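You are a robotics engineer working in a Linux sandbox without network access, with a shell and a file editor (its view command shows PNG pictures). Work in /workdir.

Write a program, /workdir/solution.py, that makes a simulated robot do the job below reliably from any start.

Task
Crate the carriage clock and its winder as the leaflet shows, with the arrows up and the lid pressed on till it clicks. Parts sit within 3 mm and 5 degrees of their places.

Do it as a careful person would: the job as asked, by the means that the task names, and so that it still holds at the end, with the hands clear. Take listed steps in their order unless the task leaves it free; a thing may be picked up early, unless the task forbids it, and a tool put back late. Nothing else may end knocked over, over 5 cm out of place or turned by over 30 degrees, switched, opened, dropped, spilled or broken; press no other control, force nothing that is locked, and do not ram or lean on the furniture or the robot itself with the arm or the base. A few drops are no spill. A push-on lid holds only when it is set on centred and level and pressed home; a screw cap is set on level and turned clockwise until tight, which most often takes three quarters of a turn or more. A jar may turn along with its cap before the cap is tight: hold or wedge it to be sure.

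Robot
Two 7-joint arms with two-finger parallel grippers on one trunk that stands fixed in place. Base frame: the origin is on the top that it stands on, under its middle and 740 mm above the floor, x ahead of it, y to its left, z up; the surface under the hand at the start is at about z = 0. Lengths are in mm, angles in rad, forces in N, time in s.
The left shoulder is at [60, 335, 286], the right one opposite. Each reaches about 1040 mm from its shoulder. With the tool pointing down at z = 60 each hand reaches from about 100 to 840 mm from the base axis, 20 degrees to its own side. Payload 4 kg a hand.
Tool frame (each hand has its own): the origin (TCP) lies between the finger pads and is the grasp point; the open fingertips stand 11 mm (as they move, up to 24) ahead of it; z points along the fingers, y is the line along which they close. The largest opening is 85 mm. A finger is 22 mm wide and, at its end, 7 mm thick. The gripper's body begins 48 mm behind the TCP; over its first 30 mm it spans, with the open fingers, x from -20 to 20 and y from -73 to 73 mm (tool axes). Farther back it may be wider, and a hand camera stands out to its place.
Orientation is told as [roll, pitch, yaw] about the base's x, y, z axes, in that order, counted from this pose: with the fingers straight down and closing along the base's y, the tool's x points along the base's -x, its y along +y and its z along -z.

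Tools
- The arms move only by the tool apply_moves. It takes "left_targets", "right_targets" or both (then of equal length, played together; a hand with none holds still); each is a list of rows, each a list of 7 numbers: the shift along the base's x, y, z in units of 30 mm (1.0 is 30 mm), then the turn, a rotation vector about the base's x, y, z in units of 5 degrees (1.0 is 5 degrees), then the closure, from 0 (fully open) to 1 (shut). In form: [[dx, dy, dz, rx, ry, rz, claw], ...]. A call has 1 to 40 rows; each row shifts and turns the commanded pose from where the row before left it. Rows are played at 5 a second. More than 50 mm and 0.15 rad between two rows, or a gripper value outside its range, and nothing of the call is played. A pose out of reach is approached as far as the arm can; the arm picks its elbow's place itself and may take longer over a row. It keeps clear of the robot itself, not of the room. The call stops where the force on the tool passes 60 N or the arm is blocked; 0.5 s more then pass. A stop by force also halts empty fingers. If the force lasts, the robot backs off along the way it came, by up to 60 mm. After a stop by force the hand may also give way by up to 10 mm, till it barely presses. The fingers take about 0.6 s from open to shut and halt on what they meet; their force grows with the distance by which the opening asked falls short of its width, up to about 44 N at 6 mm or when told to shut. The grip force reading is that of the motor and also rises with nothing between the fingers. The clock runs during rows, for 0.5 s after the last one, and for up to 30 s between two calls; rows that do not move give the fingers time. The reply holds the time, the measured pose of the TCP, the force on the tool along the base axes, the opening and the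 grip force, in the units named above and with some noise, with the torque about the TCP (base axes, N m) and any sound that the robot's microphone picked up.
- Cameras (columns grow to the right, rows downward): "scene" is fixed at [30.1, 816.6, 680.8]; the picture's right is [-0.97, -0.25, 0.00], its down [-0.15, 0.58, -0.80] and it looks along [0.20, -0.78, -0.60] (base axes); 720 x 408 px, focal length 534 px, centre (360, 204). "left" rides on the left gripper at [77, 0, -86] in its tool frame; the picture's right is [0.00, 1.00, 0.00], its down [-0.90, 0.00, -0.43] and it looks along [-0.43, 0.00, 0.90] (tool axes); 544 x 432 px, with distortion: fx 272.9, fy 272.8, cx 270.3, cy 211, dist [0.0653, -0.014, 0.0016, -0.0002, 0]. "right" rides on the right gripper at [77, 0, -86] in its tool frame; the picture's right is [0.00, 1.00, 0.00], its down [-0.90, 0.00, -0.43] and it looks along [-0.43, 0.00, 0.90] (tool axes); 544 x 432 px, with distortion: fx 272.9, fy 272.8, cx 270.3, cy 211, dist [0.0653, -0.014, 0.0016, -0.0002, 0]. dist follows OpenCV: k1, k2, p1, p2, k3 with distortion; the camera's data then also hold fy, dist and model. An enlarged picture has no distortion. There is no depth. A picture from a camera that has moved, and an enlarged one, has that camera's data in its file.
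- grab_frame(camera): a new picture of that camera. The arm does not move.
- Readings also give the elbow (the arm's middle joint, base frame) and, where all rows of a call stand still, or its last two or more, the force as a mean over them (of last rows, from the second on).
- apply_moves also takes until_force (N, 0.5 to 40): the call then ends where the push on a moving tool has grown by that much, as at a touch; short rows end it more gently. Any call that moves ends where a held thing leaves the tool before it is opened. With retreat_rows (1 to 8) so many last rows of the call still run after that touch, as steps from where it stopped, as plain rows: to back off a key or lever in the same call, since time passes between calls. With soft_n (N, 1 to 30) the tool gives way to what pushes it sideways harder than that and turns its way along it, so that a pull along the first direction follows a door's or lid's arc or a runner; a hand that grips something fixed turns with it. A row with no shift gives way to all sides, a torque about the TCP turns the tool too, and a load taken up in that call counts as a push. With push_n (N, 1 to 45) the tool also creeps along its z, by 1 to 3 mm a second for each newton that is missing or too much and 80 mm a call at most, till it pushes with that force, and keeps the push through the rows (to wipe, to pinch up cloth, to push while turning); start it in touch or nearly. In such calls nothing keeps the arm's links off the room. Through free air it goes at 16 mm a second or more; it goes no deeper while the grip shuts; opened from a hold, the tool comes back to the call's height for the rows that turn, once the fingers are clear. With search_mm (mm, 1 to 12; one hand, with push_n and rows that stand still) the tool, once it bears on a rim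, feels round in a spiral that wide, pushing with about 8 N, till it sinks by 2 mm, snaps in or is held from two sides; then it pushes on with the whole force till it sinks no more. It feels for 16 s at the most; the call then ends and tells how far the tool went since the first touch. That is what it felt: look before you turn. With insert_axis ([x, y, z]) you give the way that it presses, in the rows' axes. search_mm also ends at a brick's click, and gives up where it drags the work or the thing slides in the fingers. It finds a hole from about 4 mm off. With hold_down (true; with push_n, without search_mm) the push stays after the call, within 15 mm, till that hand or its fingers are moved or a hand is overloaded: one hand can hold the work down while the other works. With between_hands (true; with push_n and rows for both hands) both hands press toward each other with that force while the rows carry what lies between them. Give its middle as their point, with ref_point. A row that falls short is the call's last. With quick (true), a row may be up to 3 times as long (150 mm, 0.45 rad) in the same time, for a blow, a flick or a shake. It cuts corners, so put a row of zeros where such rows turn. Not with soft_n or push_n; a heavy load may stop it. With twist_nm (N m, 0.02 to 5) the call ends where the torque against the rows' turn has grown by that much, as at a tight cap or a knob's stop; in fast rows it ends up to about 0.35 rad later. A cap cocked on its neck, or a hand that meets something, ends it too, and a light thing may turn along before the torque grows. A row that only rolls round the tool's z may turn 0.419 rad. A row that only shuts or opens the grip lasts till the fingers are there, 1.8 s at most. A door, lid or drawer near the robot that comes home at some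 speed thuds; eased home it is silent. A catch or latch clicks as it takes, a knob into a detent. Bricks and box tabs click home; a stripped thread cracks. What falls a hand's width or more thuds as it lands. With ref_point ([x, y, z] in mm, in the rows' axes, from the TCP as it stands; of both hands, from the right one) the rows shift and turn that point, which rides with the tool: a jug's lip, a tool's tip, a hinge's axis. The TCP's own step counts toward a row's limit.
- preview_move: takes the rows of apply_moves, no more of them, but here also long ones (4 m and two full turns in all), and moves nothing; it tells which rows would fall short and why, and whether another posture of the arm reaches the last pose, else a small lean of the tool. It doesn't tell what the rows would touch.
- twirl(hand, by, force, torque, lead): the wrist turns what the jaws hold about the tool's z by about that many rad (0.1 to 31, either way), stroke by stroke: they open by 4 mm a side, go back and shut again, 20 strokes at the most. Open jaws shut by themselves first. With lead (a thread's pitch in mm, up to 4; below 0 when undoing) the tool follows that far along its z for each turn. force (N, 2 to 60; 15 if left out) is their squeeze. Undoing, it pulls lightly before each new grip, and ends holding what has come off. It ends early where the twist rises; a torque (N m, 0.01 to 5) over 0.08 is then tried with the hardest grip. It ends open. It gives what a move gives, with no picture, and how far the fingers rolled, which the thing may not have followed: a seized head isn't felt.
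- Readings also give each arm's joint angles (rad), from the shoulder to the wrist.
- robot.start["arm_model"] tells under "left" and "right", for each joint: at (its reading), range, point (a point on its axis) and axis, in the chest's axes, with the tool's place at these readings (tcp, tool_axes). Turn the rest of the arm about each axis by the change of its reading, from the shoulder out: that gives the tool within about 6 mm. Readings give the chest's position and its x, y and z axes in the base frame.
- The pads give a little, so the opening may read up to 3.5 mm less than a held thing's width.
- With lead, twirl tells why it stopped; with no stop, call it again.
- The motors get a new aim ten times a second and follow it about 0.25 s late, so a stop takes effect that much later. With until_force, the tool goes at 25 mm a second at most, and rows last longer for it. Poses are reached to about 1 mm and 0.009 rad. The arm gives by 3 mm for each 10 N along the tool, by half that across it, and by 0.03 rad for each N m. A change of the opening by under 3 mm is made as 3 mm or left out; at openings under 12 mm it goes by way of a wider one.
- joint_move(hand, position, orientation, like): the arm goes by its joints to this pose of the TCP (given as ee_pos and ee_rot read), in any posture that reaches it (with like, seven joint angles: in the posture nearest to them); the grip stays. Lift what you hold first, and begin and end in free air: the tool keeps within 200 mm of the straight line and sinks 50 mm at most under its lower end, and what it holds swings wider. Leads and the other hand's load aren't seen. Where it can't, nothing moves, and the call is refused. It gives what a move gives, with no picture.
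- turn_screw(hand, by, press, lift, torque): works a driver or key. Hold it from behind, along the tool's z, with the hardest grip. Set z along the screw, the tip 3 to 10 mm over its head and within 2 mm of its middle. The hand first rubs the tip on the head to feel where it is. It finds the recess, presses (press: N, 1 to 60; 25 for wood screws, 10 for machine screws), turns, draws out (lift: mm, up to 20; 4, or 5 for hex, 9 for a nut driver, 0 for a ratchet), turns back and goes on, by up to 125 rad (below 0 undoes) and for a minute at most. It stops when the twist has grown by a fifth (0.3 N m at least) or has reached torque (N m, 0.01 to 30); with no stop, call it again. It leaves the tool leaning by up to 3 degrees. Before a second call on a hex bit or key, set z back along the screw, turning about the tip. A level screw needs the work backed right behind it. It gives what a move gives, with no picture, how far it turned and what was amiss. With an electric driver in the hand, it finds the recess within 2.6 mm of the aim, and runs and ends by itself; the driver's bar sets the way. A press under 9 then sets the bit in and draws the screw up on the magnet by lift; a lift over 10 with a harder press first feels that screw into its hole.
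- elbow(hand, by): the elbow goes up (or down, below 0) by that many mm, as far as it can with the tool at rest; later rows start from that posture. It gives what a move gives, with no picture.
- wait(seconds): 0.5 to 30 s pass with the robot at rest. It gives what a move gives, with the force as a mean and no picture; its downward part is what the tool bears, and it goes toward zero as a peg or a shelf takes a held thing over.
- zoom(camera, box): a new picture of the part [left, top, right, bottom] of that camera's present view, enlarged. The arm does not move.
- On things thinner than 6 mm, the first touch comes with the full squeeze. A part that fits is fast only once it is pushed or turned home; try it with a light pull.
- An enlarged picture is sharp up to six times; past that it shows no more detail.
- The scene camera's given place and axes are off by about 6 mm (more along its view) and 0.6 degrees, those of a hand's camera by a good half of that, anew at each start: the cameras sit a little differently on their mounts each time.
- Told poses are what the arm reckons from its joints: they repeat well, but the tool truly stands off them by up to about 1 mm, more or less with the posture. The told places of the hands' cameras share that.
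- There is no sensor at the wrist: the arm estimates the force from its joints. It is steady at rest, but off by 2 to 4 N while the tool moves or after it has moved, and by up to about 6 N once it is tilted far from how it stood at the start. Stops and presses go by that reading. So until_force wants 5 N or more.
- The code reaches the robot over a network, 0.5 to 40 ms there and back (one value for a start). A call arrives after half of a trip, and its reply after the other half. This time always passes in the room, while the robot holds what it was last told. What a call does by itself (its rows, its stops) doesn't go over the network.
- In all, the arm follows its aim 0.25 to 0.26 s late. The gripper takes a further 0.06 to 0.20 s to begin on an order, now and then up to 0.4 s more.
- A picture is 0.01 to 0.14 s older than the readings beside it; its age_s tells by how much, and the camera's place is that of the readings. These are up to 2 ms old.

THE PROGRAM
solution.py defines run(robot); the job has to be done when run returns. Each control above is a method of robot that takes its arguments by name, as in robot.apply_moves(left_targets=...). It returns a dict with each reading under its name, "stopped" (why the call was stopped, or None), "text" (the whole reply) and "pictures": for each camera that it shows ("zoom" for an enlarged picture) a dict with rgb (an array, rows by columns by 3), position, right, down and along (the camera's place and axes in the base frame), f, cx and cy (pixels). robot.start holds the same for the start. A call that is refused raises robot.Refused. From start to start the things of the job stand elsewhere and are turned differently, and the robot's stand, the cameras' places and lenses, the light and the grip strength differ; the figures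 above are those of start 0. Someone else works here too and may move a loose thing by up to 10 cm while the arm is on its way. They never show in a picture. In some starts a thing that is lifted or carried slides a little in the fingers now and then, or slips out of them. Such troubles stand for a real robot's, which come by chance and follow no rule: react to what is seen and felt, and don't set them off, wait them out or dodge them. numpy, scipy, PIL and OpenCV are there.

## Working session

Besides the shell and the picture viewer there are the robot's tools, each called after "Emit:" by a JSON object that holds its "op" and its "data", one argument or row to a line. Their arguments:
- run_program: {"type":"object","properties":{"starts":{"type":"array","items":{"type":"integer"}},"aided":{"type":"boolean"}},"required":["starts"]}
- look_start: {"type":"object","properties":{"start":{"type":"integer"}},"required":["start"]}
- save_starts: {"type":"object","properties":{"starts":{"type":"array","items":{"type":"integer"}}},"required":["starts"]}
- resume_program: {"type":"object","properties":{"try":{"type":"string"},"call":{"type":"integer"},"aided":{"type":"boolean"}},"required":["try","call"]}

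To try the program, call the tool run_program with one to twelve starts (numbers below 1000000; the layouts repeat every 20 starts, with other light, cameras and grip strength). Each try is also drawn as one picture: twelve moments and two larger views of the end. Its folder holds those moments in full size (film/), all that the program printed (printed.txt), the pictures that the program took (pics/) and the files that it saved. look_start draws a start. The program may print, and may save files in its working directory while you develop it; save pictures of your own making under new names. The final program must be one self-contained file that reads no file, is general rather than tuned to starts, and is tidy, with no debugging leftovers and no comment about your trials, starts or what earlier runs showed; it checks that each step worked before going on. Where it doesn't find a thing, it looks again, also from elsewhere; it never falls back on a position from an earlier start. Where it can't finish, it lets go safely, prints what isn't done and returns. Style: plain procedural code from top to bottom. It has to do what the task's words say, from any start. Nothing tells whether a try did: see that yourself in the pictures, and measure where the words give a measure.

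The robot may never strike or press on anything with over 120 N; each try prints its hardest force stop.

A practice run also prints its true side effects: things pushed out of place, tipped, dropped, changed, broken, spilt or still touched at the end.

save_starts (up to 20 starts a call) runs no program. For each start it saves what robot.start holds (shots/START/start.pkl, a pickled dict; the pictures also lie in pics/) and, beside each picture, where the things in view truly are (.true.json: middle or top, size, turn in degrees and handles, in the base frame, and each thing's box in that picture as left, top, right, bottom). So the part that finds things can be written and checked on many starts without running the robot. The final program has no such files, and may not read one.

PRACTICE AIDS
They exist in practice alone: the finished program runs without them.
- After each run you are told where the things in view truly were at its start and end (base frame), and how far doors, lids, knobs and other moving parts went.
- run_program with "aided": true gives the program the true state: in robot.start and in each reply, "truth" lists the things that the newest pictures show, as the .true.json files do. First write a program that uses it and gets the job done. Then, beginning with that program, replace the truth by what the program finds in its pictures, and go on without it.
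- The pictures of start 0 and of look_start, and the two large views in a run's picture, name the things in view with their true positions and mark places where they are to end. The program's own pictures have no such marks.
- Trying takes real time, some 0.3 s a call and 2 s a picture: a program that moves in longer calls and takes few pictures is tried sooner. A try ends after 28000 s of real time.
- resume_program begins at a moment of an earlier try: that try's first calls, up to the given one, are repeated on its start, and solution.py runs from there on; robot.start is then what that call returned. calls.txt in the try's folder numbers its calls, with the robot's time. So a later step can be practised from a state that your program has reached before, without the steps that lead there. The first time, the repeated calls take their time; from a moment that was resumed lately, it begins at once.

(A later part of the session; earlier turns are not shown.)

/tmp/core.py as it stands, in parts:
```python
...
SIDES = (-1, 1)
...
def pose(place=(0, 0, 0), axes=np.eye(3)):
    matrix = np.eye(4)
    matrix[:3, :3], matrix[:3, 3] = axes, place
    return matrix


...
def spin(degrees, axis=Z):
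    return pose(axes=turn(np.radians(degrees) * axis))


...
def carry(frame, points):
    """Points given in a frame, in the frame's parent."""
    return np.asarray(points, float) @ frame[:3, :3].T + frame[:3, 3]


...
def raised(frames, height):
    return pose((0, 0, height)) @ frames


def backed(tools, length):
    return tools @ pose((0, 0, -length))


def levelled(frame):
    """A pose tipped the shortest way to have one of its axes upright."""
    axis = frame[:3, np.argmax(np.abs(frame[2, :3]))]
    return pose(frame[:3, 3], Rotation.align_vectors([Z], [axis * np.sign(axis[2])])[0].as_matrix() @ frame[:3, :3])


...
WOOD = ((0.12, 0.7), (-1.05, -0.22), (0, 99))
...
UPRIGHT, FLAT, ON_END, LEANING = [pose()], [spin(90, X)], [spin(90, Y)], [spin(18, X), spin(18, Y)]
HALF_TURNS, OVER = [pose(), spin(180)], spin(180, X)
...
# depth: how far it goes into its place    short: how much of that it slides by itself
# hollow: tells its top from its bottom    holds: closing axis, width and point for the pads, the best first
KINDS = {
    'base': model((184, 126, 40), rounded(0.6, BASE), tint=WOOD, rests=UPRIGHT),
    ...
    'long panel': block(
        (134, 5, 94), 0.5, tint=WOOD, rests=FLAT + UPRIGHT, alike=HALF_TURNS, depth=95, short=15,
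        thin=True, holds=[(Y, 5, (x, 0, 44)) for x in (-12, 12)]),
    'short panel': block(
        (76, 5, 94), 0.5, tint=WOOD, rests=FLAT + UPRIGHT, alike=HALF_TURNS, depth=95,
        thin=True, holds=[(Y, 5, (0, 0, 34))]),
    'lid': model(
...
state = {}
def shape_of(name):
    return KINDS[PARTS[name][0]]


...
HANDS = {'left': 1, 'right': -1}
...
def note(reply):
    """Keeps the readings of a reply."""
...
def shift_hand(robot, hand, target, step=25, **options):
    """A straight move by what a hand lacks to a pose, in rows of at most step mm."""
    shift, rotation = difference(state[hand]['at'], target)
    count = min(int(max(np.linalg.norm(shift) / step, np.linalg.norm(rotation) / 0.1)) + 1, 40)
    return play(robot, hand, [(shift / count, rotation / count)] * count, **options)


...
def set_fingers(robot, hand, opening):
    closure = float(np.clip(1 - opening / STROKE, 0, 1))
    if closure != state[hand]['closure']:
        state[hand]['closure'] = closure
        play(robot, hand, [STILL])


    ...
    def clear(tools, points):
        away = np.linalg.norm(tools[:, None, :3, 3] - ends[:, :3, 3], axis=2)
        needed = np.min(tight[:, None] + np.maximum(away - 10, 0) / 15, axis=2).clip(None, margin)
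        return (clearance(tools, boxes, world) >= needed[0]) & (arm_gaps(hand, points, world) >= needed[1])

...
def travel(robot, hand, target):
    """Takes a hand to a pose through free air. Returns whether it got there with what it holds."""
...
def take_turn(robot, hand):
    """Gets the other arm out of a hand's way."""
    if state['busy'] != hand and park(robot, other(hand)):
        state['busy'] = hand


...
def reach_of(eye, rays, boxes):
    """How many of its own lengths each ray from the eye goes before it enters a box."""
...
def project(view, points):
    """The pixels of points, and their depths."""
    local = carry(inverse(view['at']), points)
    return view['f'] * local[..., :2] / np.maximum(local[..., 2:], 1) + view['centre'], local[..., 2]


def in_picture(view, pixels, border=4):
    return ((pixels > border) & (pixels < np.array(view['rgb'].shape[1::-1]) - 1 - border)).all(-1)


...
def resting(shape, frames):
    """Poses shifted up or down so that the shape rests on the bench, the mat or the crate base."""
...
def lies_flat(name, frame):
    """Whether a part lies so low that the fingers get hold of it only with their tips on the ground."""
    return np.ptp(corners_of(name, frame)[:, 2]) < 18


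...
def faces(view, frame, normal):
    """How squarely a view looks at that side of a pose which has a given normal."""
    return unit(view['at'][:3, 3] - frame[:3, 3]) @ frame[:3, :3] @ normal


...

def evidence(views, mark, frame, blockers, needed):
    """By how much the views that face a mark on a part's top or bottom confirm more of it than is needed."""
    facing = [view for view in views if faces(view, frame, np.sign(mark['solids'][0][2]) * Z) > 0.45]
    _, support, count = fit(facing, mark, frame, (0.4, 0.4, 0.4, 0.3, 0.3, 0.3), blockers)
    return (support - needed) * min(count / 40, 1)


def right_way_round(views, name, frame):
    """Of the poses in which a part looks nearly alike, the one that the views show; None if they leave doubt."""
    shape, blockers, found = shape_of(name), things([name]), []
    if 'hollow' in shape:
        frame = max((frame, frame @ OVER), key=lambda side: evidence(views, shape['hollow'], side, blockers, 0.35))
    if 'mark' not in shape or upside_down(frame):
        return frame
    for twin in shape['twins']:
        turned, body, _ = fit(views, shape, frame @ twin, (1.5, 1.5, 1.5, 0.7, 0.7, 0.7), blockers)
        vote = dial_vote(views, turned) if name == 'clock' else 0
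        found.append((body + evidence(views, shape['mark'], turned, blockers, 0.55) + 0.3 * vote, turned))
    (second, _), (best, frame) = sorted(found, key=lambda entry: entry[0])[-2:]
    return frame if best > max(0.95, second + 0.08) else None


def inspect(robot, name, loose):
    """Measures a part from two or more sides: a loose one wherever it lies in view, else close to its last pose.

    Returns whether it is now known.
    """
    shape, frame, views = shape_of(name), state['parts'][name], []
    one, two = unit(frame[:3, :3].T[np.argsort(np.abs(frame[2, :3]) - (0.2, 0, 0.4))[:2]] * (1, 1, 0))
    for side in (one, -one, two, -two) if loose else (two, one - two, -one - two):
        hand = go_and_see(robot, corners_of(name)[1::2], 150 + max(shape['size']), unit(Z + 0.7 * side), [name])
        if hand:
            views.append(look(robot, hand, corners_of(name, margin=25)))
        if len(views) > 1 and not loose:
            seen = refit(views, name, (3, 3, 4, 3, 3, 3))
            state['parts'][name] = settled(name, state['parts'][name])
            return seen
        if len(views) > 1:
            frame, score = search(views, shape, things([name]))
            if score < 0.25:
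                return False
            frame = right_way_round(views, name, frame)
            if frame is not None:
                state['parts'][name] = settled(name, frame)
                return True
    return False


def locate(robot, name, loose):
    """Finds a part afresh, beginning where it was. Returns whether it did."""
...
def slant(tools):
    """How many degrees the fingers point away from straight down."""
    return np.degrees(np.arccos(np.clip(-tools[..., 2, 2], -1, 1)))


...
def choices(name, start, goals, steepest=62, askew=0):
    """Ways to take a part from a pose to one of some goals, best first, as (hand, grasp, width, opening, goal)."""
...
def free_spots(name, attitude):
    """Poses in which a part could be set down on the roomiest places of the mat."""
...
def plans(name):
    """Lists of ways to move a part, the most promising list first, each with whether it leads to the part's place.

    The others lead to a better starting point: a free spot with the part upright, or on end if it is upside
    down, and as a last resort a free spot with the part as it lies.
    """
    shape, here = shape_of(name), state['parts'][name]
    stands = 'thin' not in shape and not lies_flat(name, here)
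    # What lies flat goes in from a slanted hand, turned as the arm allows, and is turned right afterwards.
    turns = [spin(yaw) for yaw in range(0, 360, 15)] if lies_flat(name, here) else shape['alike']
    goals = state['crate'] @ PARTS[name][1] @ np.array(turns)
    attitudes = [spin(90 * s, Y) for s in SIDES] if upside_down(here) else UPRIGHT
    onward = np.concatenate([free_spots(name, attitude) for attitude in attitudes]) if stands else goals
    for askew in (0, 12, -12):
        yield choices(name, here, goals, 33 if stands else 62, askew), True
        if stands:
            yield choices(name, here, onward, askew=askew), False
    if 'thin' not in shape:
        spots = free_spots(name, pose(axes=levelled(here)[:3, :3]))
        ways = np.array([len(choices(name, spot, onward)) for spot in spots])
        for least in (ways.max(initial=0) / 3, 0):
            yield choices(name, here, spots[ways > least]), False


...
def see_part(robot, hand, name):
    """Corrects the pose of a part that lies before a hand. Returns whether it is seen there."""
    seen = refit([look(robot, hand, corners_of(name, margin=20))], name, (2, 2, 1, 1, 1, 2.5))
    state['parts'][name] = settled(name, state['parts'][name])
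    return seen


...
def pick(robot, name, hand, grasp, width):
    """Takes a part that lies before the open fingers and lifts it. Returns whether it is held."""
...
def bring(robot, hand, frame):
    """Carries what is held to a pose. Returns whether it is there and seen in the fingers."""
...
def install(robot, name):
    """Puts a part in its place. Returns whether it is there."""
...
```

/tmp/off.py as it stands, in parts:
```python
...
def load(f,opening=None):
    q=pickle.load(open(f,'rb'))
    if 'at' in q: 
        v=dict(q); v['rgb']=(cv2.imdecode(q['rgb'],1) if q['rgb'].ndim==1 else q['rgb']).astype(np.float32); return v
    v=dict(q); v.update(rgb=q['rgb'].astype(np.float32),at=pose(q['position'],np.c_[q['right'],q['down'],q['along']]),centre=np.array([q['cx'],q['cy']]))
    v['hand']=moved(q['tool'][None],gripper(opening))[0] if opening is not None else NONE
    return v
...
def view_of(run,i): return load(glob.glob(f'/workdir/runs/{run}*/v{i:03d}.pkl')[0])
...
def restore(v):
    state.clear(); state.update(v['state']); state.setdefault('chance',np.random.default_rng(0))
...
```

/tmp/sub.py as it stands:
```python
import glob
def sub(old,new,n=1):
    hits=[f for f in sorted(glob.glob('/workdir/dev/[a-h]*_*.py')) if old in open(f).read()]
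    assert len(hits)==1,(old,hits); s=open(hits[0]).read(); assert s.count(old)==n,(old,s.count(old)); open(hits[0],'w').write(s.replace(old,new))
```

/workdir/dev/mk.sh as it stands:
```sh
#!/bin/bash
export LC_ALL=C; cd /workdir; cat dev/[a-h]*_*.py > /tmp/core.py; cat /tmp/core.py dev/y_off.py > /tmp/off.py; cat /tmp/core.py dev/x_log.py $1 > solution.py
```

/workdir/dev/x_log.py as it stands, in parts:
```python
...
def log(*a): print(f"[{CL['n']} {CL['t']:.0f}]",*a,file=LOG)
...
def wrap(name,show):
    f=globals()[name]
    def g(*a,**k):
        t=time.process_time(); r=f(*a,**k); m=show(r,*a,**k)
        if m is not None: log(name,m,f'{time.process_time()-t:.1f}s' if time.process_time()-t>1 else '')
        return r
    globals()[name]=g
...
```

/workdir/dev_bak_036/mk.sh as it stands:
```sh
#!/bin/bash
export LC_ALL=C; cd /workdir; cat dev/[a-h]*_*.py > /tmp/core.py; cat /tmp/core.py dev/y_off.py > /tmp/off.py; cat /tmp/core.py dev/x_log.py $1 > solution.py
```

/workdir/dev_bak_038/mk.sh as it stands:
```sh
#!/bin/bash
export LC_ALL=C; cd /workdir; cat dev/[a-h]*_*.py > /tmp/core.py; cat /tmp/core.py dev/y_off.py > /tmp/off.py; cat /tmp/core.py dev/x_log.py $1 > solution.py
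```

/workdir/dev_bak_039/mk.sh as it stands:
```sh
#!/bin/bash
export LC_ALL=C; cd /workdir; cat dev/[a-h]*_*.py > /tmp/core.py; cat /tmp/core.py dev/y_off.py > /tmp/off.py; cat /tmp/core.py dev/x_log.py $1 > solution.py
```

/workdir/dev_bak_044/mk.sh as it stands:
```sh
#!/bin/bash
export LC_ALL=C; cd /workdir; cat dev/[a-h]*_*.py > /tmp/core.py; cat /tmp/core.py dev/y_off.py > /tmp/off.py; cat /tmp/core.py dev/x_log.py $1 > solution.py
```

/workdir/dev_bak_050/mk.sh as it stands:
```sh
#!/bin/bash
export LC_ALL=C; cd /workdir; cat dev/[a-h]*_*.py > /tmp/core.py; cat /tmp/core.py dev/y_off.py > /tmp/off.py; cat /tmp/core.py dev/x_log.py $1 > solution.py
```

View /tmp/m1.png

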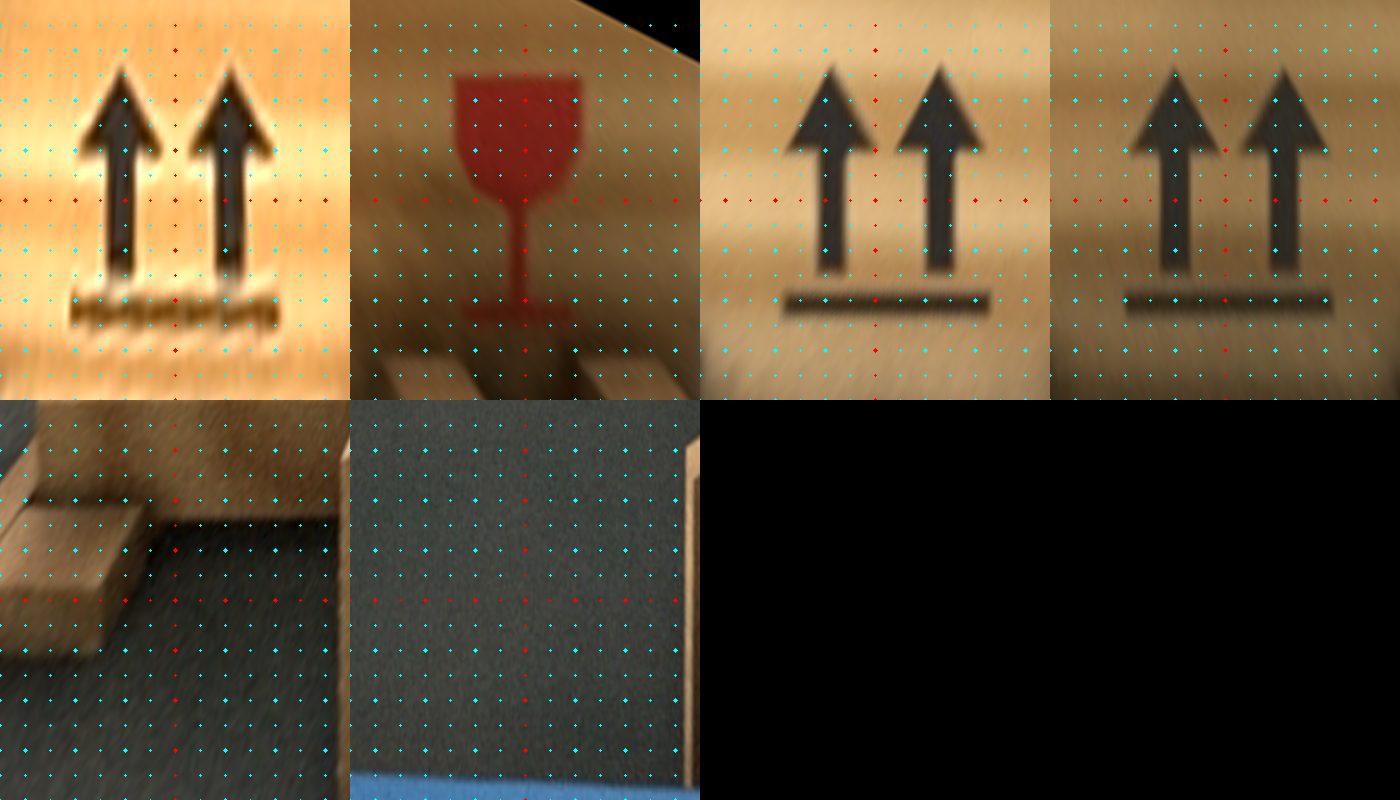

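```bash
cd /workdir; mkdir -p dev_bak_064; cp dev/[a-h]*_*.py dev_bak_064/; cp /tmp/core.py dev_bak_064/core_064.txt; python3 - <<'E'
exec(open('/tmp/sub.py').read())
sub("""        (134, 5, 94), 0.5, tint=WOOD, rests=FLAT + UPRIGHT, alike=HALF_TURNS, depth=95, short=15,
        thin=True, holds=[(Y, 5, (x, 0, 44)) for x in (-12, 12)]),""",
"""        (134, 5, 94), 0.5, tint=WOOD, rests=FLAT + UPRIGHT + ON_END, alike=HALF_TURNS, depth=95, short=15, thin=True,
        ink=[(x, 0, 12) for x in (-16, -6, 6, 16)] + [(x, 0, -20.5) for x in (-18, -2, 2, 18)],
        holds=[(Y, 5, (x, 0, 44)) for x in (-12, 12)]),""")
sub("""        (76, 5, 94), 0.5, tint=WOOD, rests=FLAT + UPRIGHT, alike=HALF_TURNS, depth=95,
        thin=True, holds=[(Y, 5, (0, 0, 34))]),""",
"""        (76, 5, 94), 0.5, tint=WOOD, rests=FLAT + UPRIGHT + ON_END, alike=HALF_TURNS, depth=95, thin=True,
        ink=[(x, 0, z) for x in (-8, 8) for z in (10, 15)],
        holds=[(Y, 5, (0, 0, 34))] + [(X, 76, (0, y, 25)) for y in (-8, 8, -13, 13)]),""")
sub("""# hollow: tells its top from its bottom    holds: closing axis, width and point for the pads, the best first
""","""# hollow: tells its top from its bottom    ink: printed spots that would be bare if it were upside down
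# holds: closing axis, width and point for the pads, the best first
""")
sub('''def evidence(views, mark''','''def ink_vote(views, shape, frame, blockers):
    """How much darker the views show a panel where its print belongs than where it would be upside down."""
    vote = 0
    for view in views:
        spots, eye = np.vstack([carry(side, shape['ink']) for side in (frame, frame @ OVER)]), view['at'][:3, 3]
        pixels = project(view, spots)[0]
        if (abs(faces(view, frame, Y)) > 0.3 and in_picture(view, pixels).all()
                and reach_of(eye, spots - eye, np.vstack([blockers, view['hand']])).min() > 1):
            printed, bare = view['rgb'][..., 1][tuple(pixels.astype(int).T[::-1])].reshape(2, -1).mean(1)
            vote += (bare - printed) / (bare + printed + 1)
    return vote


def evidence(views, mark''')
sub("""    if 'hollow' in shape:
        frame = max""","""    if 'ink' in shape:
        vote = ink_vote(views, shape, frame, blockers)
        return frame if vote > 0.12 else frame @ OVER if vote < -0.12 else None
    if 'hollow' in shape:
        frame = max""")
sub("""    for side in (one, -one, two, -two) if loose else (two, one - two, -one - two):
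""","""    around = (two, -two, one + two, -one - two) if 'thin' in shape else (one, -one, two, -two)
    for side in around if loose else (two, one - two, -one - two):
""")
sub("""    stands = 'thin' not in shape and not lies_flat(name, here)
    # What lies flat goes in from a slanted hand, turned as the arm allows, and is turned right afterwards.
    turns = [spin(yaw) for yaw in range(0, 360, 15)] if lies_flat(name, here) else shape['alike']
""","""    stands = name != 'winder' or not lies_flat(name, here)
    # A winder that lies flat goes in from a slanted hand, turned as the arm allows, and is turned right afterwards.
    turns = shape['alike'] if stands else [spin(yaw) for yaw in range(0, 360, 15)]
""")
sub("""    if 'thin' not in shape:
        spots = free_spots(name, pose(axes=levelled(here)[:3, :3]))
        ways = np.array([len(choices(name, spot, onward)) for spot in spots])
        for least in (ways.max(initial=0) / 3, 0):
            yield choices(name, here, spots[ways > least]), False
""","""    spots = free_spots(name, pose(axes=levelled(here)[:3, :3]))
    ways = np.array([len(choices(name, spot, onward)) for spot in spots])
    for least in (ways.max(initial=0) / 3, 0):
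        yield choices(name, here, spots[ways > least]), False
""")
E
cat > /tmp/res2.py <<'E'

def resume_state(robot,run,vid):
    import glob
    q=pickle.load(open(glob.glob(f'/workdir/runs/{run}*/v{vid:03d}.pkl')[0],'rb'))
    state.clear(); state.update(q['state']); state.setdefault('chance',np.random.default_rng(0))
    for h in HANDS:
        p=robot.grab_frame(camera=h)['pictures'][h]
        state[h]['lens']=dict(rgb=p['rgb'],f=p['f'],centre=np.array([p['cx'],p['cy']]))
    note(robot.start)
wrap('ink_vote',lambda r,*a:f"{r:.2f}")
def _run(robot):
    resume_state(robot,'064_start257',137)
    print(locate(robot,'right panel',False), install(robot,'right panel'), install(robot,'lid'))
E
bash dev/mk.sh /tmp/res2.py; awk 'length>120' /tmp/core.py; sed -n 418,430p runs/064_start257/calls.txt
cat > /tmp/t1.py <<'E'
exec(open('/tmp/off.py').read())
v=view_of('064_start257',137); restore(v)
for name,rest in (('right panel',spin(90,X)),('right panel',spin(90,Y)),('near panel',spin(90,Y)),('near panel',spin(90,X))):
  for place in ((200,-60),(-220,0),(130,60)):
    out=[]
    for yaw in range(0,360,60):
        keep=state['parts'][name]
        state['parts'][name]=resting(shape_of(name),(state['crate']@pose((*place,60))@spin(yaw)@rest)[None])[0]
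        t=time.time()
        r=next(((k,len(w),w[0][2],round(float(slant(state['parts'][name]@w[0][1]))),round(float(slant(w[0][4]@w[0][1])))) for k,(w,f) in enumerate(plans(name)) if w),None)
        out.append((r,round(time.time()-t,1))); state['parts'][name]=keep
    print(name,place,out)
E
OMP_NUM_THREADS=1 python3 -W ignore /tmp/t1.py
```

```text
418 541.3 s apply_moves
419 541.3 s zoom
420 541.3 s zoom
421 544.8 s joint_move
422 545.7 s apply_moves
423 547.0 s apply_moves
424 551.5 s joint_move
425 551.5 s zoom
426 556.4 s joint_move
427 556.4 s zoom
428 558.0 s joint_move
429 559.4 s joint_move
430 559.4 s zoom
right panel (200, -60) [((6, 25, 76, 0, 0), 1.2), ((6, 15, 76, 0, 0), 1.1), ((1, 6, 76, 30, 60), 0.1), ((1, 27, 76, 30, 60), 0.1), ((6, 23, 76, 0, 0), 1.1), ((6, 15, 76, 0, 0), 1.1)]
right panel (-220, 0) [((6, 4, 76, 0, 0), 1.1), ((6, 9, 76, 0, 0), 1.1), ((6, 16, 76, 0, 0), 1.1), ((6, 10, 76, 0, 0), 1.1), ((1, 9, 76, 30, 60), 0.1), ((6, 8, 76, 0, 0), 1.2)]
right panel (130, 60) [(None, 1.2), ((1, 114, 76, 45, 45), 0.1), ((1, 54, 76, 45, 45), 0.1), ((1, 51, 76, 30, 60), 0.1), (None, 1.2), ((6, 7, 76, 30, 30), 1.2)]
right panel (200, -60) [((3, 6, 5, 32, 61), 0.1), ((1, 30, 5, 45, 45), 0.1), ((1, 12, 5, 30, 60), 0.1), ((6, 57, 5, 0, 0), 1.2), ((3, 3, 5, 32, 61), 0.1), ((3, 3, 5, 32, 61), 0.1)]
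right panel (-220, 0) [((6, 75, 5, 0, 0), 1.2), ((1, 30, 5, 45, 45), 0.1), ((1, 10, 5, 45, 45), 0.1), ((1, 18, 5, 30, 60), 0.1), ((6, 60, 5, 0, 0), 1.2), ((1, 20, 5, 45, 45), 0.1)]
right panel (130, 60) [((1, 30, 5, 45, 45), 0.1), ((1, 5, 5, 30, 60), 0.1), ((1, 12, 5, 30, 60), 0.1), (None, 1.2), (None, 1.3), ((1, 33, 5, 45, 45), 0.1)]
near panel (200, -60) [((3, 17, 5, 46, 46), 0.1), ((1, 30, 5, 45, 45), 0.0), ((1, 10, 5, 30, 60), 0.0), ((6, 33, 5, 0, 0), 0.7), ((3, 4, 5, 32, 61), 0.1), ((3, 5, 5, 32, 61), 0.1)]
near panel (-220, 0) [((1, 15, 5, 30, 60), 0.0), ((1, 28, 5, 30, 60), 0.0), ((1, 27, 5, 30, 60), 0.0), ((1, 41, 5, 45, 45), 0.0), ((6, 17, 5, 0, 0), 0.7), ((1, 30, 5, 45, 45), 0.0)]
near panel (130, 60) [((1, 30, 5, 45, 45), 0.0), ((1, 11, 5, 30, 60), 0.0), ((1, 20, 5, 30, 60), 0.0), (None, 0.7), (None, 0.7), ((1, 24, 5, 45, 45), 0.0)]
near panel (200, -60) [(None, 0.6), (None, 0.6), (None, 0.6), (None, 0.5), (None, 0.5), (None, 0.5)]
near panel (-220, 0) [(None, 0.6), (None, 0.5), (None, 0.6), (None, 0.6), (None, 0.6), (None, 0.6)]
near panel (130, 60) [(None, 0.5), (None, 0.6), (None, 0.6), (None, 0.6), (None, 0.5), (None, 0.5)]
```

Emit:
{"op": "resume_program", "data": {
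  "try": "064_start257",
  "call": 424
}}

```text
start 257: the program ran to its end; ended at 736 s after 116 calls; force stops 0; side effects: none; picture: runs/065_start257/film.png
truly, at the start (base frame, mm): foam bed middle [340.0, 290.0, 29.0], turned -90.0 degrees; carriage clock middle [385.0, 484.0, 50.0], turned -97.0 degrees; clock winder middle [250.0, 425.0, 43.0], turned -90.0 degrees; foam cap middle [175.0, 257.0, 24.0], turned -180.0 degrees; corner post middle [435.0, 250.0, 78.0], turned -90.0 degrees; corner post middle [435.0, 315.0, 78.0], turned -90.0 degrees; corner post middle [435.0, 380.0, 78.0], turned -90.0 degrees; corner post middle [435.0, 445.0, 78.0], turned -90.0 degrees; long panel middle [450.0, -130.0, 61.0], turned -90.0 degrees; short panel middle [450.0, -275.0, 61.0], turned -90.0 degrees; long panel middle [395.0, -130.0, 61.0], turned -90.0 degrees; short panel middle [395.0, -275.0, 61.0], turned -90.0 degrees; crate lid middle [279.0, -300.0, 31.0], turned -104.0 degrees; crate leaflet middle [616.0, 60.0, 133.0], turned -90.0 degrees; crate base middle [335.0, 80.0, 37.0], turned -90.0 degrees; crate job board middle [335.0, 80.0, 15.0], turned -90.0 degrees
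truly, at the end (base frame, mm): corner post middle [378.0, 8.0, 90.0], turned -90.0 degrees; corner post middle [292.0, 8.0, 90.0], turned -180.0 degrees; corner post middle [292.0, 152.0, 90.0], turned -90.0 degrees; long panel middle [293.0, 81.0, 101.0], turned -90.0 degrees; crate lid middle [335.0, 80.0, 158.0], turned -90.0 degrees; crate base middle [335.0, 80.0, 37.0], turned -90.0 degrees; crate job board middle [335.0, 80.0, 15.0], turned -90.0 degrees; orange t-shirt middle [321.0, -521.0, 32.0], its own corners (two of the hem, then the upper outer ends) [[236.0, -535.0, 2.0], [313.0, -517.0, 1.0], [369.0, -619.0, 1.0], [264.0, -447.0, 1.0]], the middle of its top edge [411.0, -549.0, 2.0], 20% lying open; crate leaflet middle [616.0, 60.0, 133.0], turned -90.0 degrees
True True True
right:l right:p lid:p t 736 pics 38 cpu 5
```

```bash
cd /workdir; dev/lg 065_start257 . 70 | cut -c1-170; dev/vs 065_start257 3 1 2 3 4 5 6 7 8 9
```

```text
[5 556] refit #0 inspect v[1, 2] UNSEEN sup [0.08, 0.3, 0.34, 0.46] n 290 d [0 0.] [117.7 -0.1 61.2 0 -0.3 89.4] 
[5 556] inspect -> False 
[9 568] search (76, 5, 94) v[3, 4] 0.41 [119.07 79.81 52.52 47.81 89.92 -44.45] 1.7s
[9 568] ink_vote -0.41 
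[9 568] inspect -> True 1.8s
[9 568] plan right panel tier 1 n 11 final False right w 5 o 27.0 slant 30/60 goal [180 -40 61 0 0 -150.04]
[12 583] refit #4 see_part v[5] sup [0.91, 0.91] n 70 d [1.2 0.8] [119.1 80.2 51.4 -5.2 89.2 82.6] 
[18 589] refit #6 see_part v[6] sup [1.0] n 70 d [0.8 0.4] [119.2 80.5 50.7 -0.4 88.8 87.3] 
[23 594] refit #7 see_load v[7, 8] sup [1.0] n 76 d [0.6 0.3] [119.3 81.4 95.4 -3.5 88.7 83.9] 
[23 594] pick -> True 
[27 605] refit #8 see_load v[9, 10] sup [1.0] n 76 d [0.1 0.1] [179.9 -39.8 95.5 -0.2 -0 -150.2] 
[29 605] refit #9 see_load v[11, 12] sup [1.0] n 76 d [0 0.] [179.9 -39.8 95.5 -0.2 0 -150.2] 
[35 612] lower to 67.0 F [-1.5 -1.3 -0.7] o 4.9 part [180.4 -40.3 66.7 0.2 0 -149.7] 
[36 614] apply r [193.7 -32.9 102.9] F [-1.6, -0.3, -0.2] o 4.9 {'until_force': 8} STOP ["stopped in row 8 (right hand): the force on the tool changed by as much as was a
[36 614] lower to 59.0 F [-1.6 -0.3 -0.2] o 4.9 part [180.9 -40.2 62.3 0.1 -0.4 -149.7] 
[38 617] move_part right panel ==> lost 
[43 631] refit #10 inspect v[13, 14] sup [0.94, 0.94] n 319 d [1.7 0.3] [182.4 -39.6 61.8 0.1 -0.1 -149.6] 
[43 631] inspect -> True 
[43 631] plan right panel tier 0 n 26 final True right w 5 o 27.0 slant 0/0 goal [72 0 101 0 0 -90.]
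[48 639] fit #12 see_site v[15, 16, 17] sup 0.96 n 576 d [0.51 0.16] [-0.27 0.38 -0.21 -0.03 0.04 -0.15] 
[50 642] refit #13 see_part v[18] sup [0.99] n 124 d [0.7 0.3] [183 -39.3 61.7 0 0.2 -149.7] 
[56 648] refit #14 see_part v[19] sup [1.0] n 124 d [0.4 0.1] [183.2 -39.2 61.3 -0.1 0.1 -149.7] 
[61 653] refit #15 see_load v[20, 21] sup [1.0] n 150 d [0.7 0.2] [183.5 -38.6 107 -0 0.3 -149.6] 
[61 653] pick -> True 
[64 657] refit #16 see_load v[22, 23] sup [1.0] n 151 d [0.4 0.1] [116.7 0.4 213.4 0 -0.1 -90.1] 
[69 665] lower to 189.7 F [-0.6 -1.4 -0.3] o 4.9 part [72.4 0.5 189.1 0 -0.1 -90.2] 
[71 665] refit #17 see_load v[24, 25] sup [1.0] n 135 d [0.2 0.2] [72.4 0.3 189.2 0.1 -0.2 -90.2] 
[72 667] lower to 183.7 F [-0.5 -0.4 -1.6] o 4.9 part [72 0.3 183.4 0.1 -0.2 -90.2] 
[74 667] refit #18 see_load v[26, 27] sup [1.0] n 128 d [0.2 0.1] [72 0.3 183.6 0.1 -0.2 -90.2] 
[75 673] lower to 100.7 F [-0.3 -1.2 3.6] o 4.9 part [72 -0.3 100.9 0.1 -0 -90.2] 
[75 673] slides_in -> True 
[79 680] apply r [72 -0.5 171.8] F [0.6, -0.7, 0.2] o 0.0 {'until_force': 8} STOP ["stopped in row 15 (right hand): the force on the tool changed by as much as was asked;
[80 680] pressed_down -> True 
[80 680] move_part right panel ==> placed 
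[84 692] search (176, 118, 34) v[28, 29] 0.87 [380.34 -56.14 30.8 0.13 0.08 -13.94] 
[84 692] inspect -> True 
[84 692] plan lid tier 0 n 65 final True left w 22 o 44.0 slant 0/0 goal [0 0 158 0 0 0.]
[90 704] fit #19 see_site v[30, 31, 32] sup 0.98 n 893 d [0.4 0.36] [0.32 0 -0.24 0.09 0.18 -0.3] 
[92 708] refit #20 see_part v[33] sup [0.99] n 135 d [0.5 0.4] [380.5 -56.6 30.5 -0.1 0 -14.2] 
[98 714] refit #21 see_part v[34] sup [0.98] n 134 d [0.1 0.] [380.5 -56.5 30.5 -0.2 0 -14.2] 
[102 719] refit #22 see_load v[35] sup [0.95] n 111 d [0.3 0.3] [381.8 -57.1 75.6 -0.3 0 -14.3] 
[102 719] pick -> True 
[105 723] refit #23 see_load v[36] sup [0.95] n 112 d [0.1 0.1] [0.1 -0.2 184.1 0.1 0.2 -0.3] 
[111 731] lower to 159.8 F [1 2.3 0.6] o 22.0 part [0.8 0 159.9 0.1 0.2 -0.3] 
[112 731] refit #24 see_load v[37] sup [0.88, 0.88, 0.88] n 112 d [0.1 0.1] [0.7 -0 160 0.1 0.1 -0.4] 
[113 734] apply l [0.5 0.1 182.2] F [-3.8, 5.0, 23.7] o 22.0 {'push_n': 25} ['heard: snap']
[113 734] clicks_home -> True 
[116 736] refit #27 see_part v[38] sup [0.97] n 134 d [0.3 0.3] [0.6 -0.1 157.6 -0.1 -0 -0.4] 
[116 736] move_part lid ==> placed 
```

View /workdir/runs/065_start257/film.png

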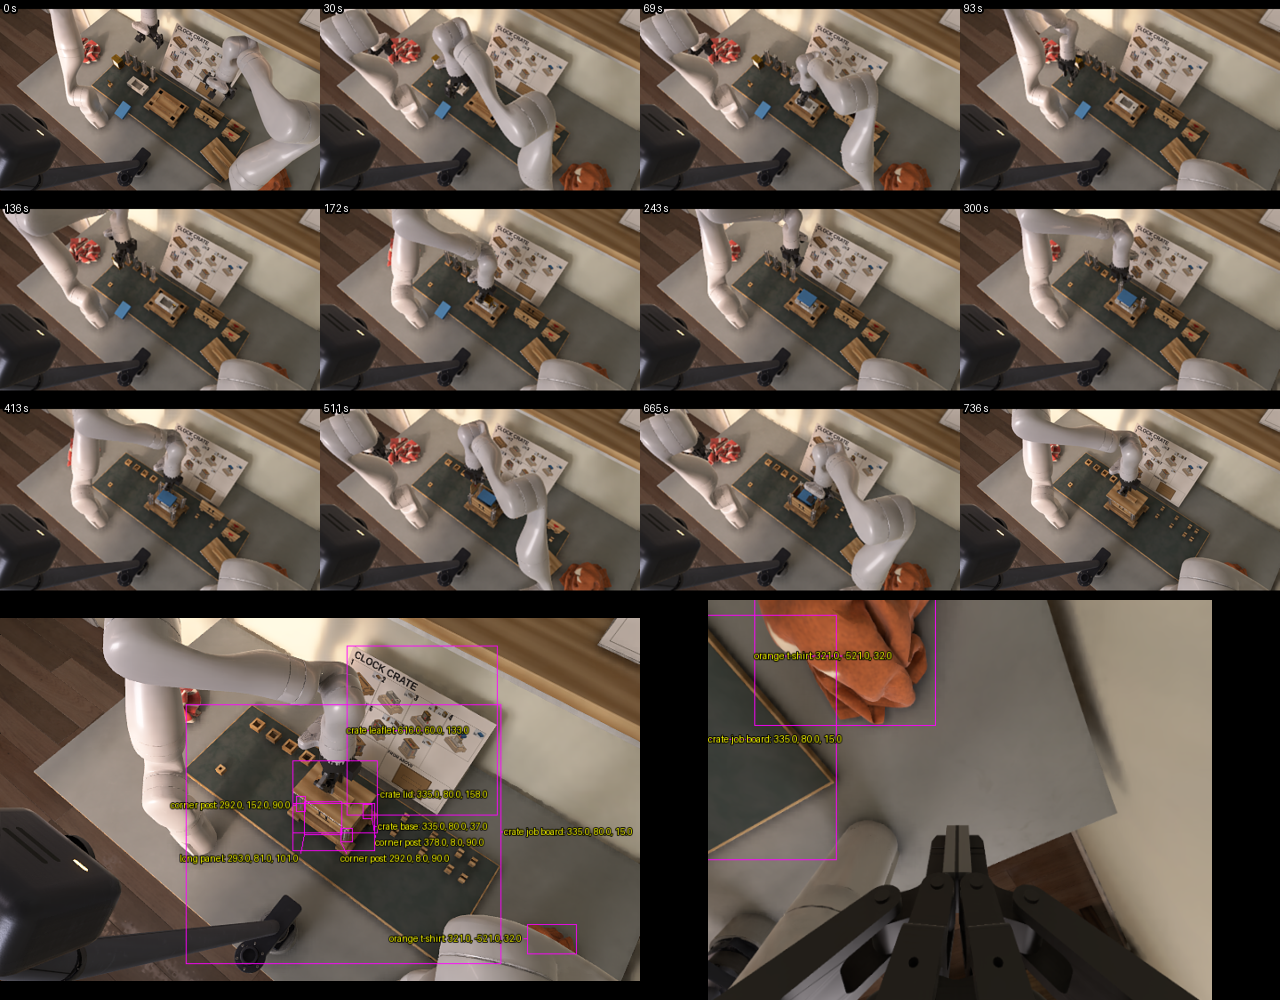

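```bash
cd /workdir; dev/vs 065_start257 3 3 4 11 13 14 30; python3 -c "
import cv2; im=cv2.imread('/tmp/m1.png'); cv2.imwrite('/tmp/m1.png',cv2.resize(im,None,fx=.7,fy=.7))"; grep -n "left panel ==> placed\|near panel ==> placed" runs/064_start2{56,61,74}/log.txt; grep -n "plan right panel" -A12 runs/064_start256/log.txt | grep -v "     " | cut -c1-120
```

```text
runs/064_start256/log.txt:448:[382 494] move_part near panel ==> placed 
runs/064_start256/log.txt:492:[424 552] move_part left panel ==> placed 
runs/064_start261/log.txt:428:[370 471] move_part near panel ==> placed 
runs/064_start261/log.txt:469:[409 520] move_part left panel ==> placed 
runs/064_start274/log.txt:509:[425 587] move_part near panel ==> placed 
runs/064_start274/log.txt:553:[467 646] move_part left panel ==> placed 
493:[424 552] plan right panel tier 0 n 24 final True right w 5 o 27.0 slant 0/0 goal [ 72.   0. 101.   0.   0.  90.]
496-[429 555] fit #147 see_site v[140, 141, 142] sup 0.97 n 684 d [1.21 0.27] [ 0.27  0.9  -0.76  0.03 -0.12 -0.24] 
498-[431 558] refit #148 see_part v[143] sup [1.0] n 71 d [0.6 0.6] [355.5 114.9  61.    0.   -0.6  -0. ] 
504-[437 563] refit #149 see_part v[144] sup [1.0] n 71 d [0.2 0.2] [355.6 115.   61.    0.1  -0.7   0. ] 
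```

View /tmp/m1.png

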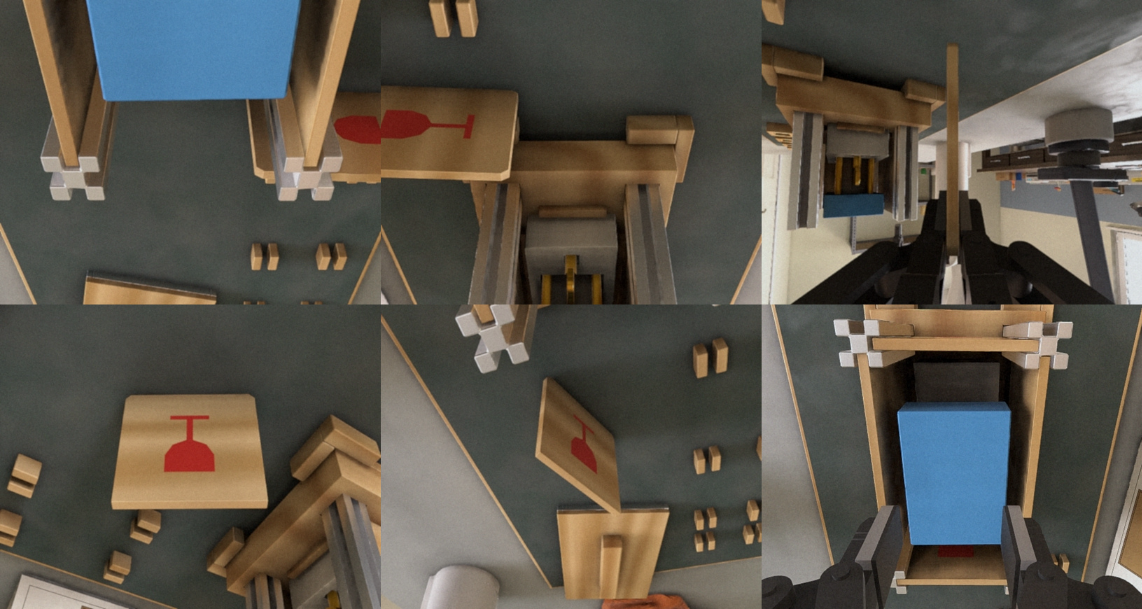

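```bash
cd /workdir; cat > /tmp/res3.py <<'E'

def resume_state(robot,run,vid):
    import glob
    q=pickle.load(open(glob.glob(f'/workdir/runs/{run}*/v{vid:03d}.pkl')[0],'rb'))
    state.clear(); state.update(q['state']); state.setdefault('chance',np.random.default_rng(0))
    for h in HANDS:
        p=robot.grab_frame(camera=h)['pictures'][h]
        state[h]['lens']=dict(rgb=p['rgb'],f=p['f'],centre=np.array([p['cx'],p['cy']]))
    note(robot.start)
wrap('ink_vote',lambda r,*a:f"{r:.2f}")
def topple(robot,name,place,yaw,tilt):
    here=state['parts'][name]
    goals=np.array([state['crate']@pose(place)@spin(yaw+k)@spin(tilt*s,X) for k in (0,180) for s in SIDES])
    for hand,grasp,width,opening,goal in choices(name,here,goals):
        if width>10: continue
        take_turn(robot,hand); set_fingers(robot,hand,opening)
        if travel(robot,hand,backed(here@grasp,55)): break
    see_part(robot,hand,name); pick(robot,name,hand,grasp,width); bring(robot,hand,goal)
    state[hand]['load']=None; set_fingers(robot,hand,60); shift_hand(robot,hand,raised(backed(state[hand]['at'],50),30))
    state['parts'][name]=resting(shape_of(name),state['parts'][name][None])[0]
def _run(robot):
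    s=RUN[-3:]
    resume_state(robot,RUN,VID)
    topple(robot,'right panel',PLACE,YAW,40)
    log('TOPPLED')
    print(locate(robot,'right panel',False), install(robot,'right panel'))
E
echo "RUN,VID,PLACE,YAW='064_start256',140,(-230,-40,75),35" >> /tmp/res3.py; bash dev/mk.sh /tmp/res3.py; sed -n 424,429p runs/064_start256/calls.txt; grep -n "plan right panel" -A4 runs/064_start261/log.txt runs/064_start274/log.txt | grep see_site | cut -c1-120
```

```text
424 552.2 s apply_moves
425 553.3 s apply_moves
426 554.8 s joint_move
427 554.8 s zoom
428 554.9 s zoom
429 554.9 s zoom
runs/064_start261/log.txt-473-[414 524] fit #134 see_site v[131, 132, 133] sup 0.96 n 701 d [2.21 0.25] [-1.47  1.65  0.
runs/064_start274/log.txt-557-[472 649] fit #197 see_site v[145, 146, 147] sup 0.97 n 578 d [1.05 0.2 ] [-0.28  0.78 -0.
```

Emit:
{"op": "resume_program", "data": {
  "try": "064_start256",
  "call": 426
}}

```text
start 256: the program ran to its end; ended at 757 s after 137 calls; force stops 0; side effects: none; picture: runs/066_start256/film.png
truly, at the start (base frame, mm): foam bed middle [314.0, 161.0, 29.0], turned -17.0 degrees; carriage clock middle [487.0, 286.0, 50.0], turned -112.0 degrees; clock winder middle [250.0, 325.0, 43.0], turned -90.0 degrees; foam cap middle [185.0, -97.0, 26.0], turned -155.0 degrees; corner post middle [435.0, 150.0, 78.0], turned -90.0 degrees; corner post middle [435.0, 215.0, 78.0], turned -90.0 degrees; corner post middle [435.0, 280.0, 78.0], turned -90.0 degrees; corner post middle [435.0, 345.0, 78.0], turned -90.0 degrees; long panel middle [450.0, -230.0, 61.0], turned -90.0 degrees; short panel middle [450.0, -375.0, 61.0], turned -90.0 degrees; long panel middle [395.0, -230.0, 61.0], turned -90.0 degrees;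 short panel middle [395.0, -375.0, 61.0], turned -90.0 degrees; crate lid middle [230.0, -304.0, 31.0], turned 175.0 degrees; crate leaflet middle [613.0, -1.0, 133.0], turned -90.0 degrees; crate base middle [335.0, -20.0, 37.0], turned -90.0 degrees; crate job board middle [335.0, -20.0, 15.0], turned -90.0 degrees
truly, at the end (base frame, mm): foam bed middle [335.0, -20.0, 69.0], turned -90.0 degrees; carriage clock middle [335.0, -20.0, 100.0], turned -89.0 degrees; clock winder middle [335.0, -66.0, 89.0], turned -90.0 degrees; foam cap middle [334.0, -19.0, 135.0], turned -89.0 degrees; corner post middle [378.0, -92.0, 90.0], turned -90.0 degrees; corner post middle [378.0, 52.0, 90.0], turned -90.0 degrees; corner post middle [292.0, -92.0, 90.0], turned 180.0 degrees; corner post middle [292.0, 52.0, 90.0], turned -180.0 degrees; long panel middle [292.0, -19.0, 101.0], turned -90.0 degrees; short panel middle [334.0, -92.0, 101.0], turned 180.0 degrees; long panel middle [378.0, -21.0, 101.0], turned -90.0 degrees; short panel middle [335.0, 52.0, 101.0], turned 0.0 degrees; crate lid middle [230.0, -304.0, 31.0], turned 175.0 degrees; crate base middle [335.0, -20.0, 37.0], turned -90.0 degrees; crate job board middle [335.0, -20.0, 15.0], turned -90.0 degrees; orange t-shirt middle [321.0, -621.0, 32.0], its own corners (two of the hem, then the upper outer ends) [[236.0, -635.0, 2.0], [313.0, -617.0, 1.0], [369.0, -719.0, 1.0], [264.0, -547.0, 1.0]], the middle of its top edge [411.0, -649.0, 2.0], 20% lying open
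True True
right:l right:l right:p t 756 pics 43 cpu 6
```

```bash
cd /workdir; dev/lg 066_start256 TOPPLED 70 | cut -c1-170
```

```text
[18 575] TOPPLED
[22 590] refit #7 inspect v[7, 8] UNSEEN sup [0.0, 0.12, 0.24, 0.18] n 213 d [0 0.] [-229.5 -41.3 51.7 40 0.1 35.2] 
[22 590] inspect -> False 
[27 600] search (76, 5, 94) v[9, 10] 0.69 [-217.97 -76.3 16.4 90.46 0.02 -152.83] 1.8s
[27 600] ink_vote -0.77 
[27 600] inspect -> True 2.0s
[27 600] plan right panel tier 6 n 19 final False right w 76 o 85.0 slant 0/0 goal [-180 0 16.5 -90 0 177.17]
[30 608] refit #11 see_part v[11] sup [0.98] n 82 d [0.3 0.1] [-217.9 -76.1 16.8 -90 0.1 -152.8] 
[36 613] refit #12 see_part v[12] sup [0.98] n 82 d [0.5 0.1] [-217.9 -75.6 16.7 -90 0.1 -152.8] 
[38 618] apply r [-206.6 -98.9 24.5] F [-0.9, -0.4, 2.6] o 85.1 {'until_force': 5} STOP ["stopped in row 8 (right hand): the force on the tool changed by as much as was a
[42 621] refit #13 see_load v[13, 14] sup [0.74, 0.74, 0.74, 0.75] n 90 d [0.3 0.5] [-217.6 -76 58.2 -89.4 0.1 -153.3] 
[42 621] pick -> True 
[45 623] refit #17 see_load v[15, 16] sup [0.97] n 68 d [0.1 0.2] [-180 -0.2 51.2 -89.9 0.3 177.2] 
[47 623] refit #18 see_load v[17, 18] sup [0.97] n 68 d [0.1 0.1] [-180 -0.1 51.2 -89.8 0.3 177.2] 
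[53 630] lower to 22.5 F [-2 0.3 0.] o 76.4 part [-180.1 0.2 21.7 -90.2 -0.2 177.4] 
[54 632] lower to 14.5 F [-1 -1.4 6.7] o 76.4 part [-180.1 -0.2 16.7 -90.1 0 177.4] 
[56 634] move_part right panel ==> lost 1.7s
[60 644] refit #19 inspect v[19, 20] sup [0.85, 0.86, 0.86, 0.86] n 294 d [1.6 0.3] [-179.7 -0.2 18.1 -89.8 -0 177.5] 
[60 644] inspect -> True 
[60 644] plan right panel tier 1 n 9 final False right w 76 o 85.0 slant 45/45 goal [-380 0 61 0 0 119.98]
[64 659] refit #23 see_part v[21] sup [0.82, 0.82, 0.82, 0.82] n 142 d [0.8 0.1] [-180.4 -0.4 16.7 -90 -0 177.4] 
[70 664] refit #27 see_part v[22] sup [0.99] n 118 d [0.3 0.2] [-180.2 -0.2 16.6 -89.8 0 177.5] 
[72 669] apply r [-182 -29.3 29.8] F [-0.4, -0.9, 0.4] o 84.0 {'until_force': 5} STOP ["stopped in row 8 (right hand): the force on the tool changed by as much as was ask
[76 672] refit #28 see_load v[23, 24] sup [0.96] n 146 d [0.3 0.6] [-179.5 3.6 59.6 -89.3 0.3 177.6] 
[76 672] pick -> True 
[81 680] refit #29 see_load v[25, 26] sup [0.96] n 146 d [0.1 0.2] [-380.4 0.5 95.8 0.4 -0.2 119.7] 
[83 680] refit #30 see_load v[27, 28] sup [0.97] n 146 d [0.1 0.1] [-380.4 0.5 95.8 0.5 -0.2 119.6] 
[88 686] lower to 67.0 F [-1 0.1 -0.6] o 76.0 part [-380.1 0.4 67.3 -0 0.1 120.] 
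[89 688] lower to 59.0 F [-1.2 0.2 2.7] o 76.0 part [-380 0.7 61.2 -0 -0 120.] 
[91 690] move_part right panel ==> lost 
[97 706] refit #31 inspect v[29, 30] sup [0.97] n 318 d [0.8 0.5] [-379.8 0.9 60.3 0.2 0 120.4] 
[97 706] inspect -> True 
[97 706] plan right panel tier 0 n 18 final True left w 5 o 27.0 slant 0/0 goal [72 0 101 0 0 90.]
[103 713] fit #32 see_site v[31, 32, 33] sup 0.99 n 678 d [0.54 0.18] [0.15 0 -0.51 0.11 0.02 -0.13] 
[105 716] refit #33 see_part v[34] sup [1.0] n 71 d [0.5 0.2] [-380.2 0.6 60.5 0.2 0.1 120.3] 
[111 722] refit #34 see_part v[35] sup [1.0] n 71 d [0.6 0.1] [-379.6 0.5 60.4 0.1 0.1 120.2] 
[116 727] refit #35 see_load v[36, 37] sup [1.0] n 87 d [0.4 0.4] [-379.7 0 105.5 0.2 0.4 120.7] 
[116 727] pick -> True 
[120 732] refit #38 see_load v[38, 39] sup [0.89, 0.89, 0.94] n 89 d [6.8 1.1] [117.6 1 219.9 0.2 1 89.4] 
[126 741] lower to 189.5 F [-1.2 -1 -1.1] o 4.9 part [72 -0.7 190 0.4 0.1 89.9] 
[128 741] refit #39 see_load v[40, 41] sup [0.78, 0.79, 0.8] n 75 d [0.3 0.2] [71.8 -0.9 190.1 0.5 -0 89.7] 
[129 743] lower to 183.5 F [0.1 -0.1 -1.7] o 4.9 part [72.2 -0.7 183.6 0.5 -0 89.7] 
[131 743] refit #42 see_load v[42, 43] sup [0.78, 0.78, 0.57] n 71 d [0.1 0.1] [72.3 -0.7 183.6 0.4 -0 89.8] 
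[132 749] lower to 100.5 F [1.8 0.7 10.5] o 4.9 part [72.7 -0 106.6 0.3 0.2 89.8] 
[132 749] slides_in -> True 
[136 756] apply l [72.4 -3.5 172.2] F [-0.7, -1.6, 2.5] o 0.0 {'until_force': 8} STOP ["stopped in row 12 (left hand): the force on the tool changed by as much as was ask
[137 756] pressed_down -> True 
[137 756] move_part right panel ==> placed 
```

```bash
cd /workdir; bash dev/mk.sh; time OMP_NUM_THREADS=1 python3 -W ignore dev/y_sim.py "range(20)" "[0,1]" 2>&1 | tail -42 | cut -c1-200; python3 -m pyflakes /tmp/core.py 2>&1 | head; awk 'length>120' /tmp/core.py
```

```text
0/0 t324 cpu2 inder:T0l n2 w24 o46 30/30
0/1 t324 cpu2 inder:T0l n2 w24 o46 30/30
1/0 t272 cpu2 lid:T0r n12 w22 o44 30/30
1/1 t271 cpu2 lid:T0r n12 w22 o44 30/30
2/0 t311 cpu1 
2/1 t311 cpu1 
3/0 t376 cpu4 clock:T6l n86 w62 o84 0/0 [-380, 0, 80] | clock:T1l n43 w62 o84 45/45 [-180, 0, 60]
3/1 t378 cpu4 clock:T6l n67 w62 o84 0/0 [-380, 0, 80] | clock:T1l n43 w62 o84 45/45 [-180, 0, 60]
4/0 t317 cpu1 
4/1 t317 cpu1 
5/0 t416 cpu4 inder:T0l n2 w24 o46 30/30 | clock:T6l n53 w62 o84 0/0 [180, -40, -103] | clock:T1l n10 w62 o84 30/60 [-380, 0, -90]
5/1 t364 cpu2 inder:T0l n2 w24 o46 30/30 | clock:T1r n5 w62 o70 45/45 [180, -40, -60]
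6/0 t378 cpu5 clock:T6l n151 w62 o84 0/0 [180, -20, 85] | clock:T1l n45 w62 o70 45/45 [-380, 0, 120]
6/1 t381 cpu5 clock:T6l n210 w62 o84 0/0 [180, -20, 85] | clock:T1l n45 w62 o70 45/45 [-380, 0, 120]
7/0 t300 cpu1 m cap:T2r n18 w58 o80 20/19
7/1 t300 cpu1 m cap:T2r n18 w58 o80 20/19
8/0 t334 cpu2 
8/1 t334 cpu2 
9/0 t307 cpu2 
9/1 t306 cpu1 
10/0 t291 cpu2 m cap:T0l n4 w58 o80 30/30
10/1 t291 cpu2 m cap:T0l n4 w58 o80 30/30
11/0 t300 cpu1 m cap:T0r n10 w58 o80 15/30
11/1 t300 cpu1 m cap:T0r n10 w58 o80 15/30
12/0 t354 cpu2 
12/1 t354 cpu2 
13/0 t350 cpu1 m cap:T0r n8 w58 o66 32/30
13/1 t350 cpu2 m cap:T0r n8 w58 o66 32/30
14/0 t386 cpu4 clock:T6l n38 w72 o85 15/15 [-180, 0, 47] | clock:T1l n14 w62 o84 30/60 [-380, 0, 60]
14/1 t392 cpu4 clock:T6l n38 w62 o84 0/0 [180, -40, -43] | clock:T1l n15 w62 o84 30/60 [-380, 0, 60]
15/0 t293 cpu2 
15/1 t294 cpu2 
16/0 t303 cpu1 
16/1 t303 cpu1 
17/0 t322 cpu1 
17/1 t322 cpu1 
18/0 t311 cpu2 clock:T1l n12 w62 o84 30/60 [-180, 0, 120]
18/1 t321 cpu2 clock:T1l n1 w62 o84 30/60 [-380, 0, 120]
19/0 t358 cpu2 inder:T0l n2 w24 o46 30/30 | clock:T1l n9 w40 o62 13/60 [-380, 0, 30]
19/1 t358 cpu2 inder:T0l n2 w24 o46 30/30 | clock:T1l n9 w40 o62 13/60 [-380, 0, 30]
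python3.13: No module named pyflakes
real	1m20.878s
user	2m33.573s
sys	0m4.828s
```

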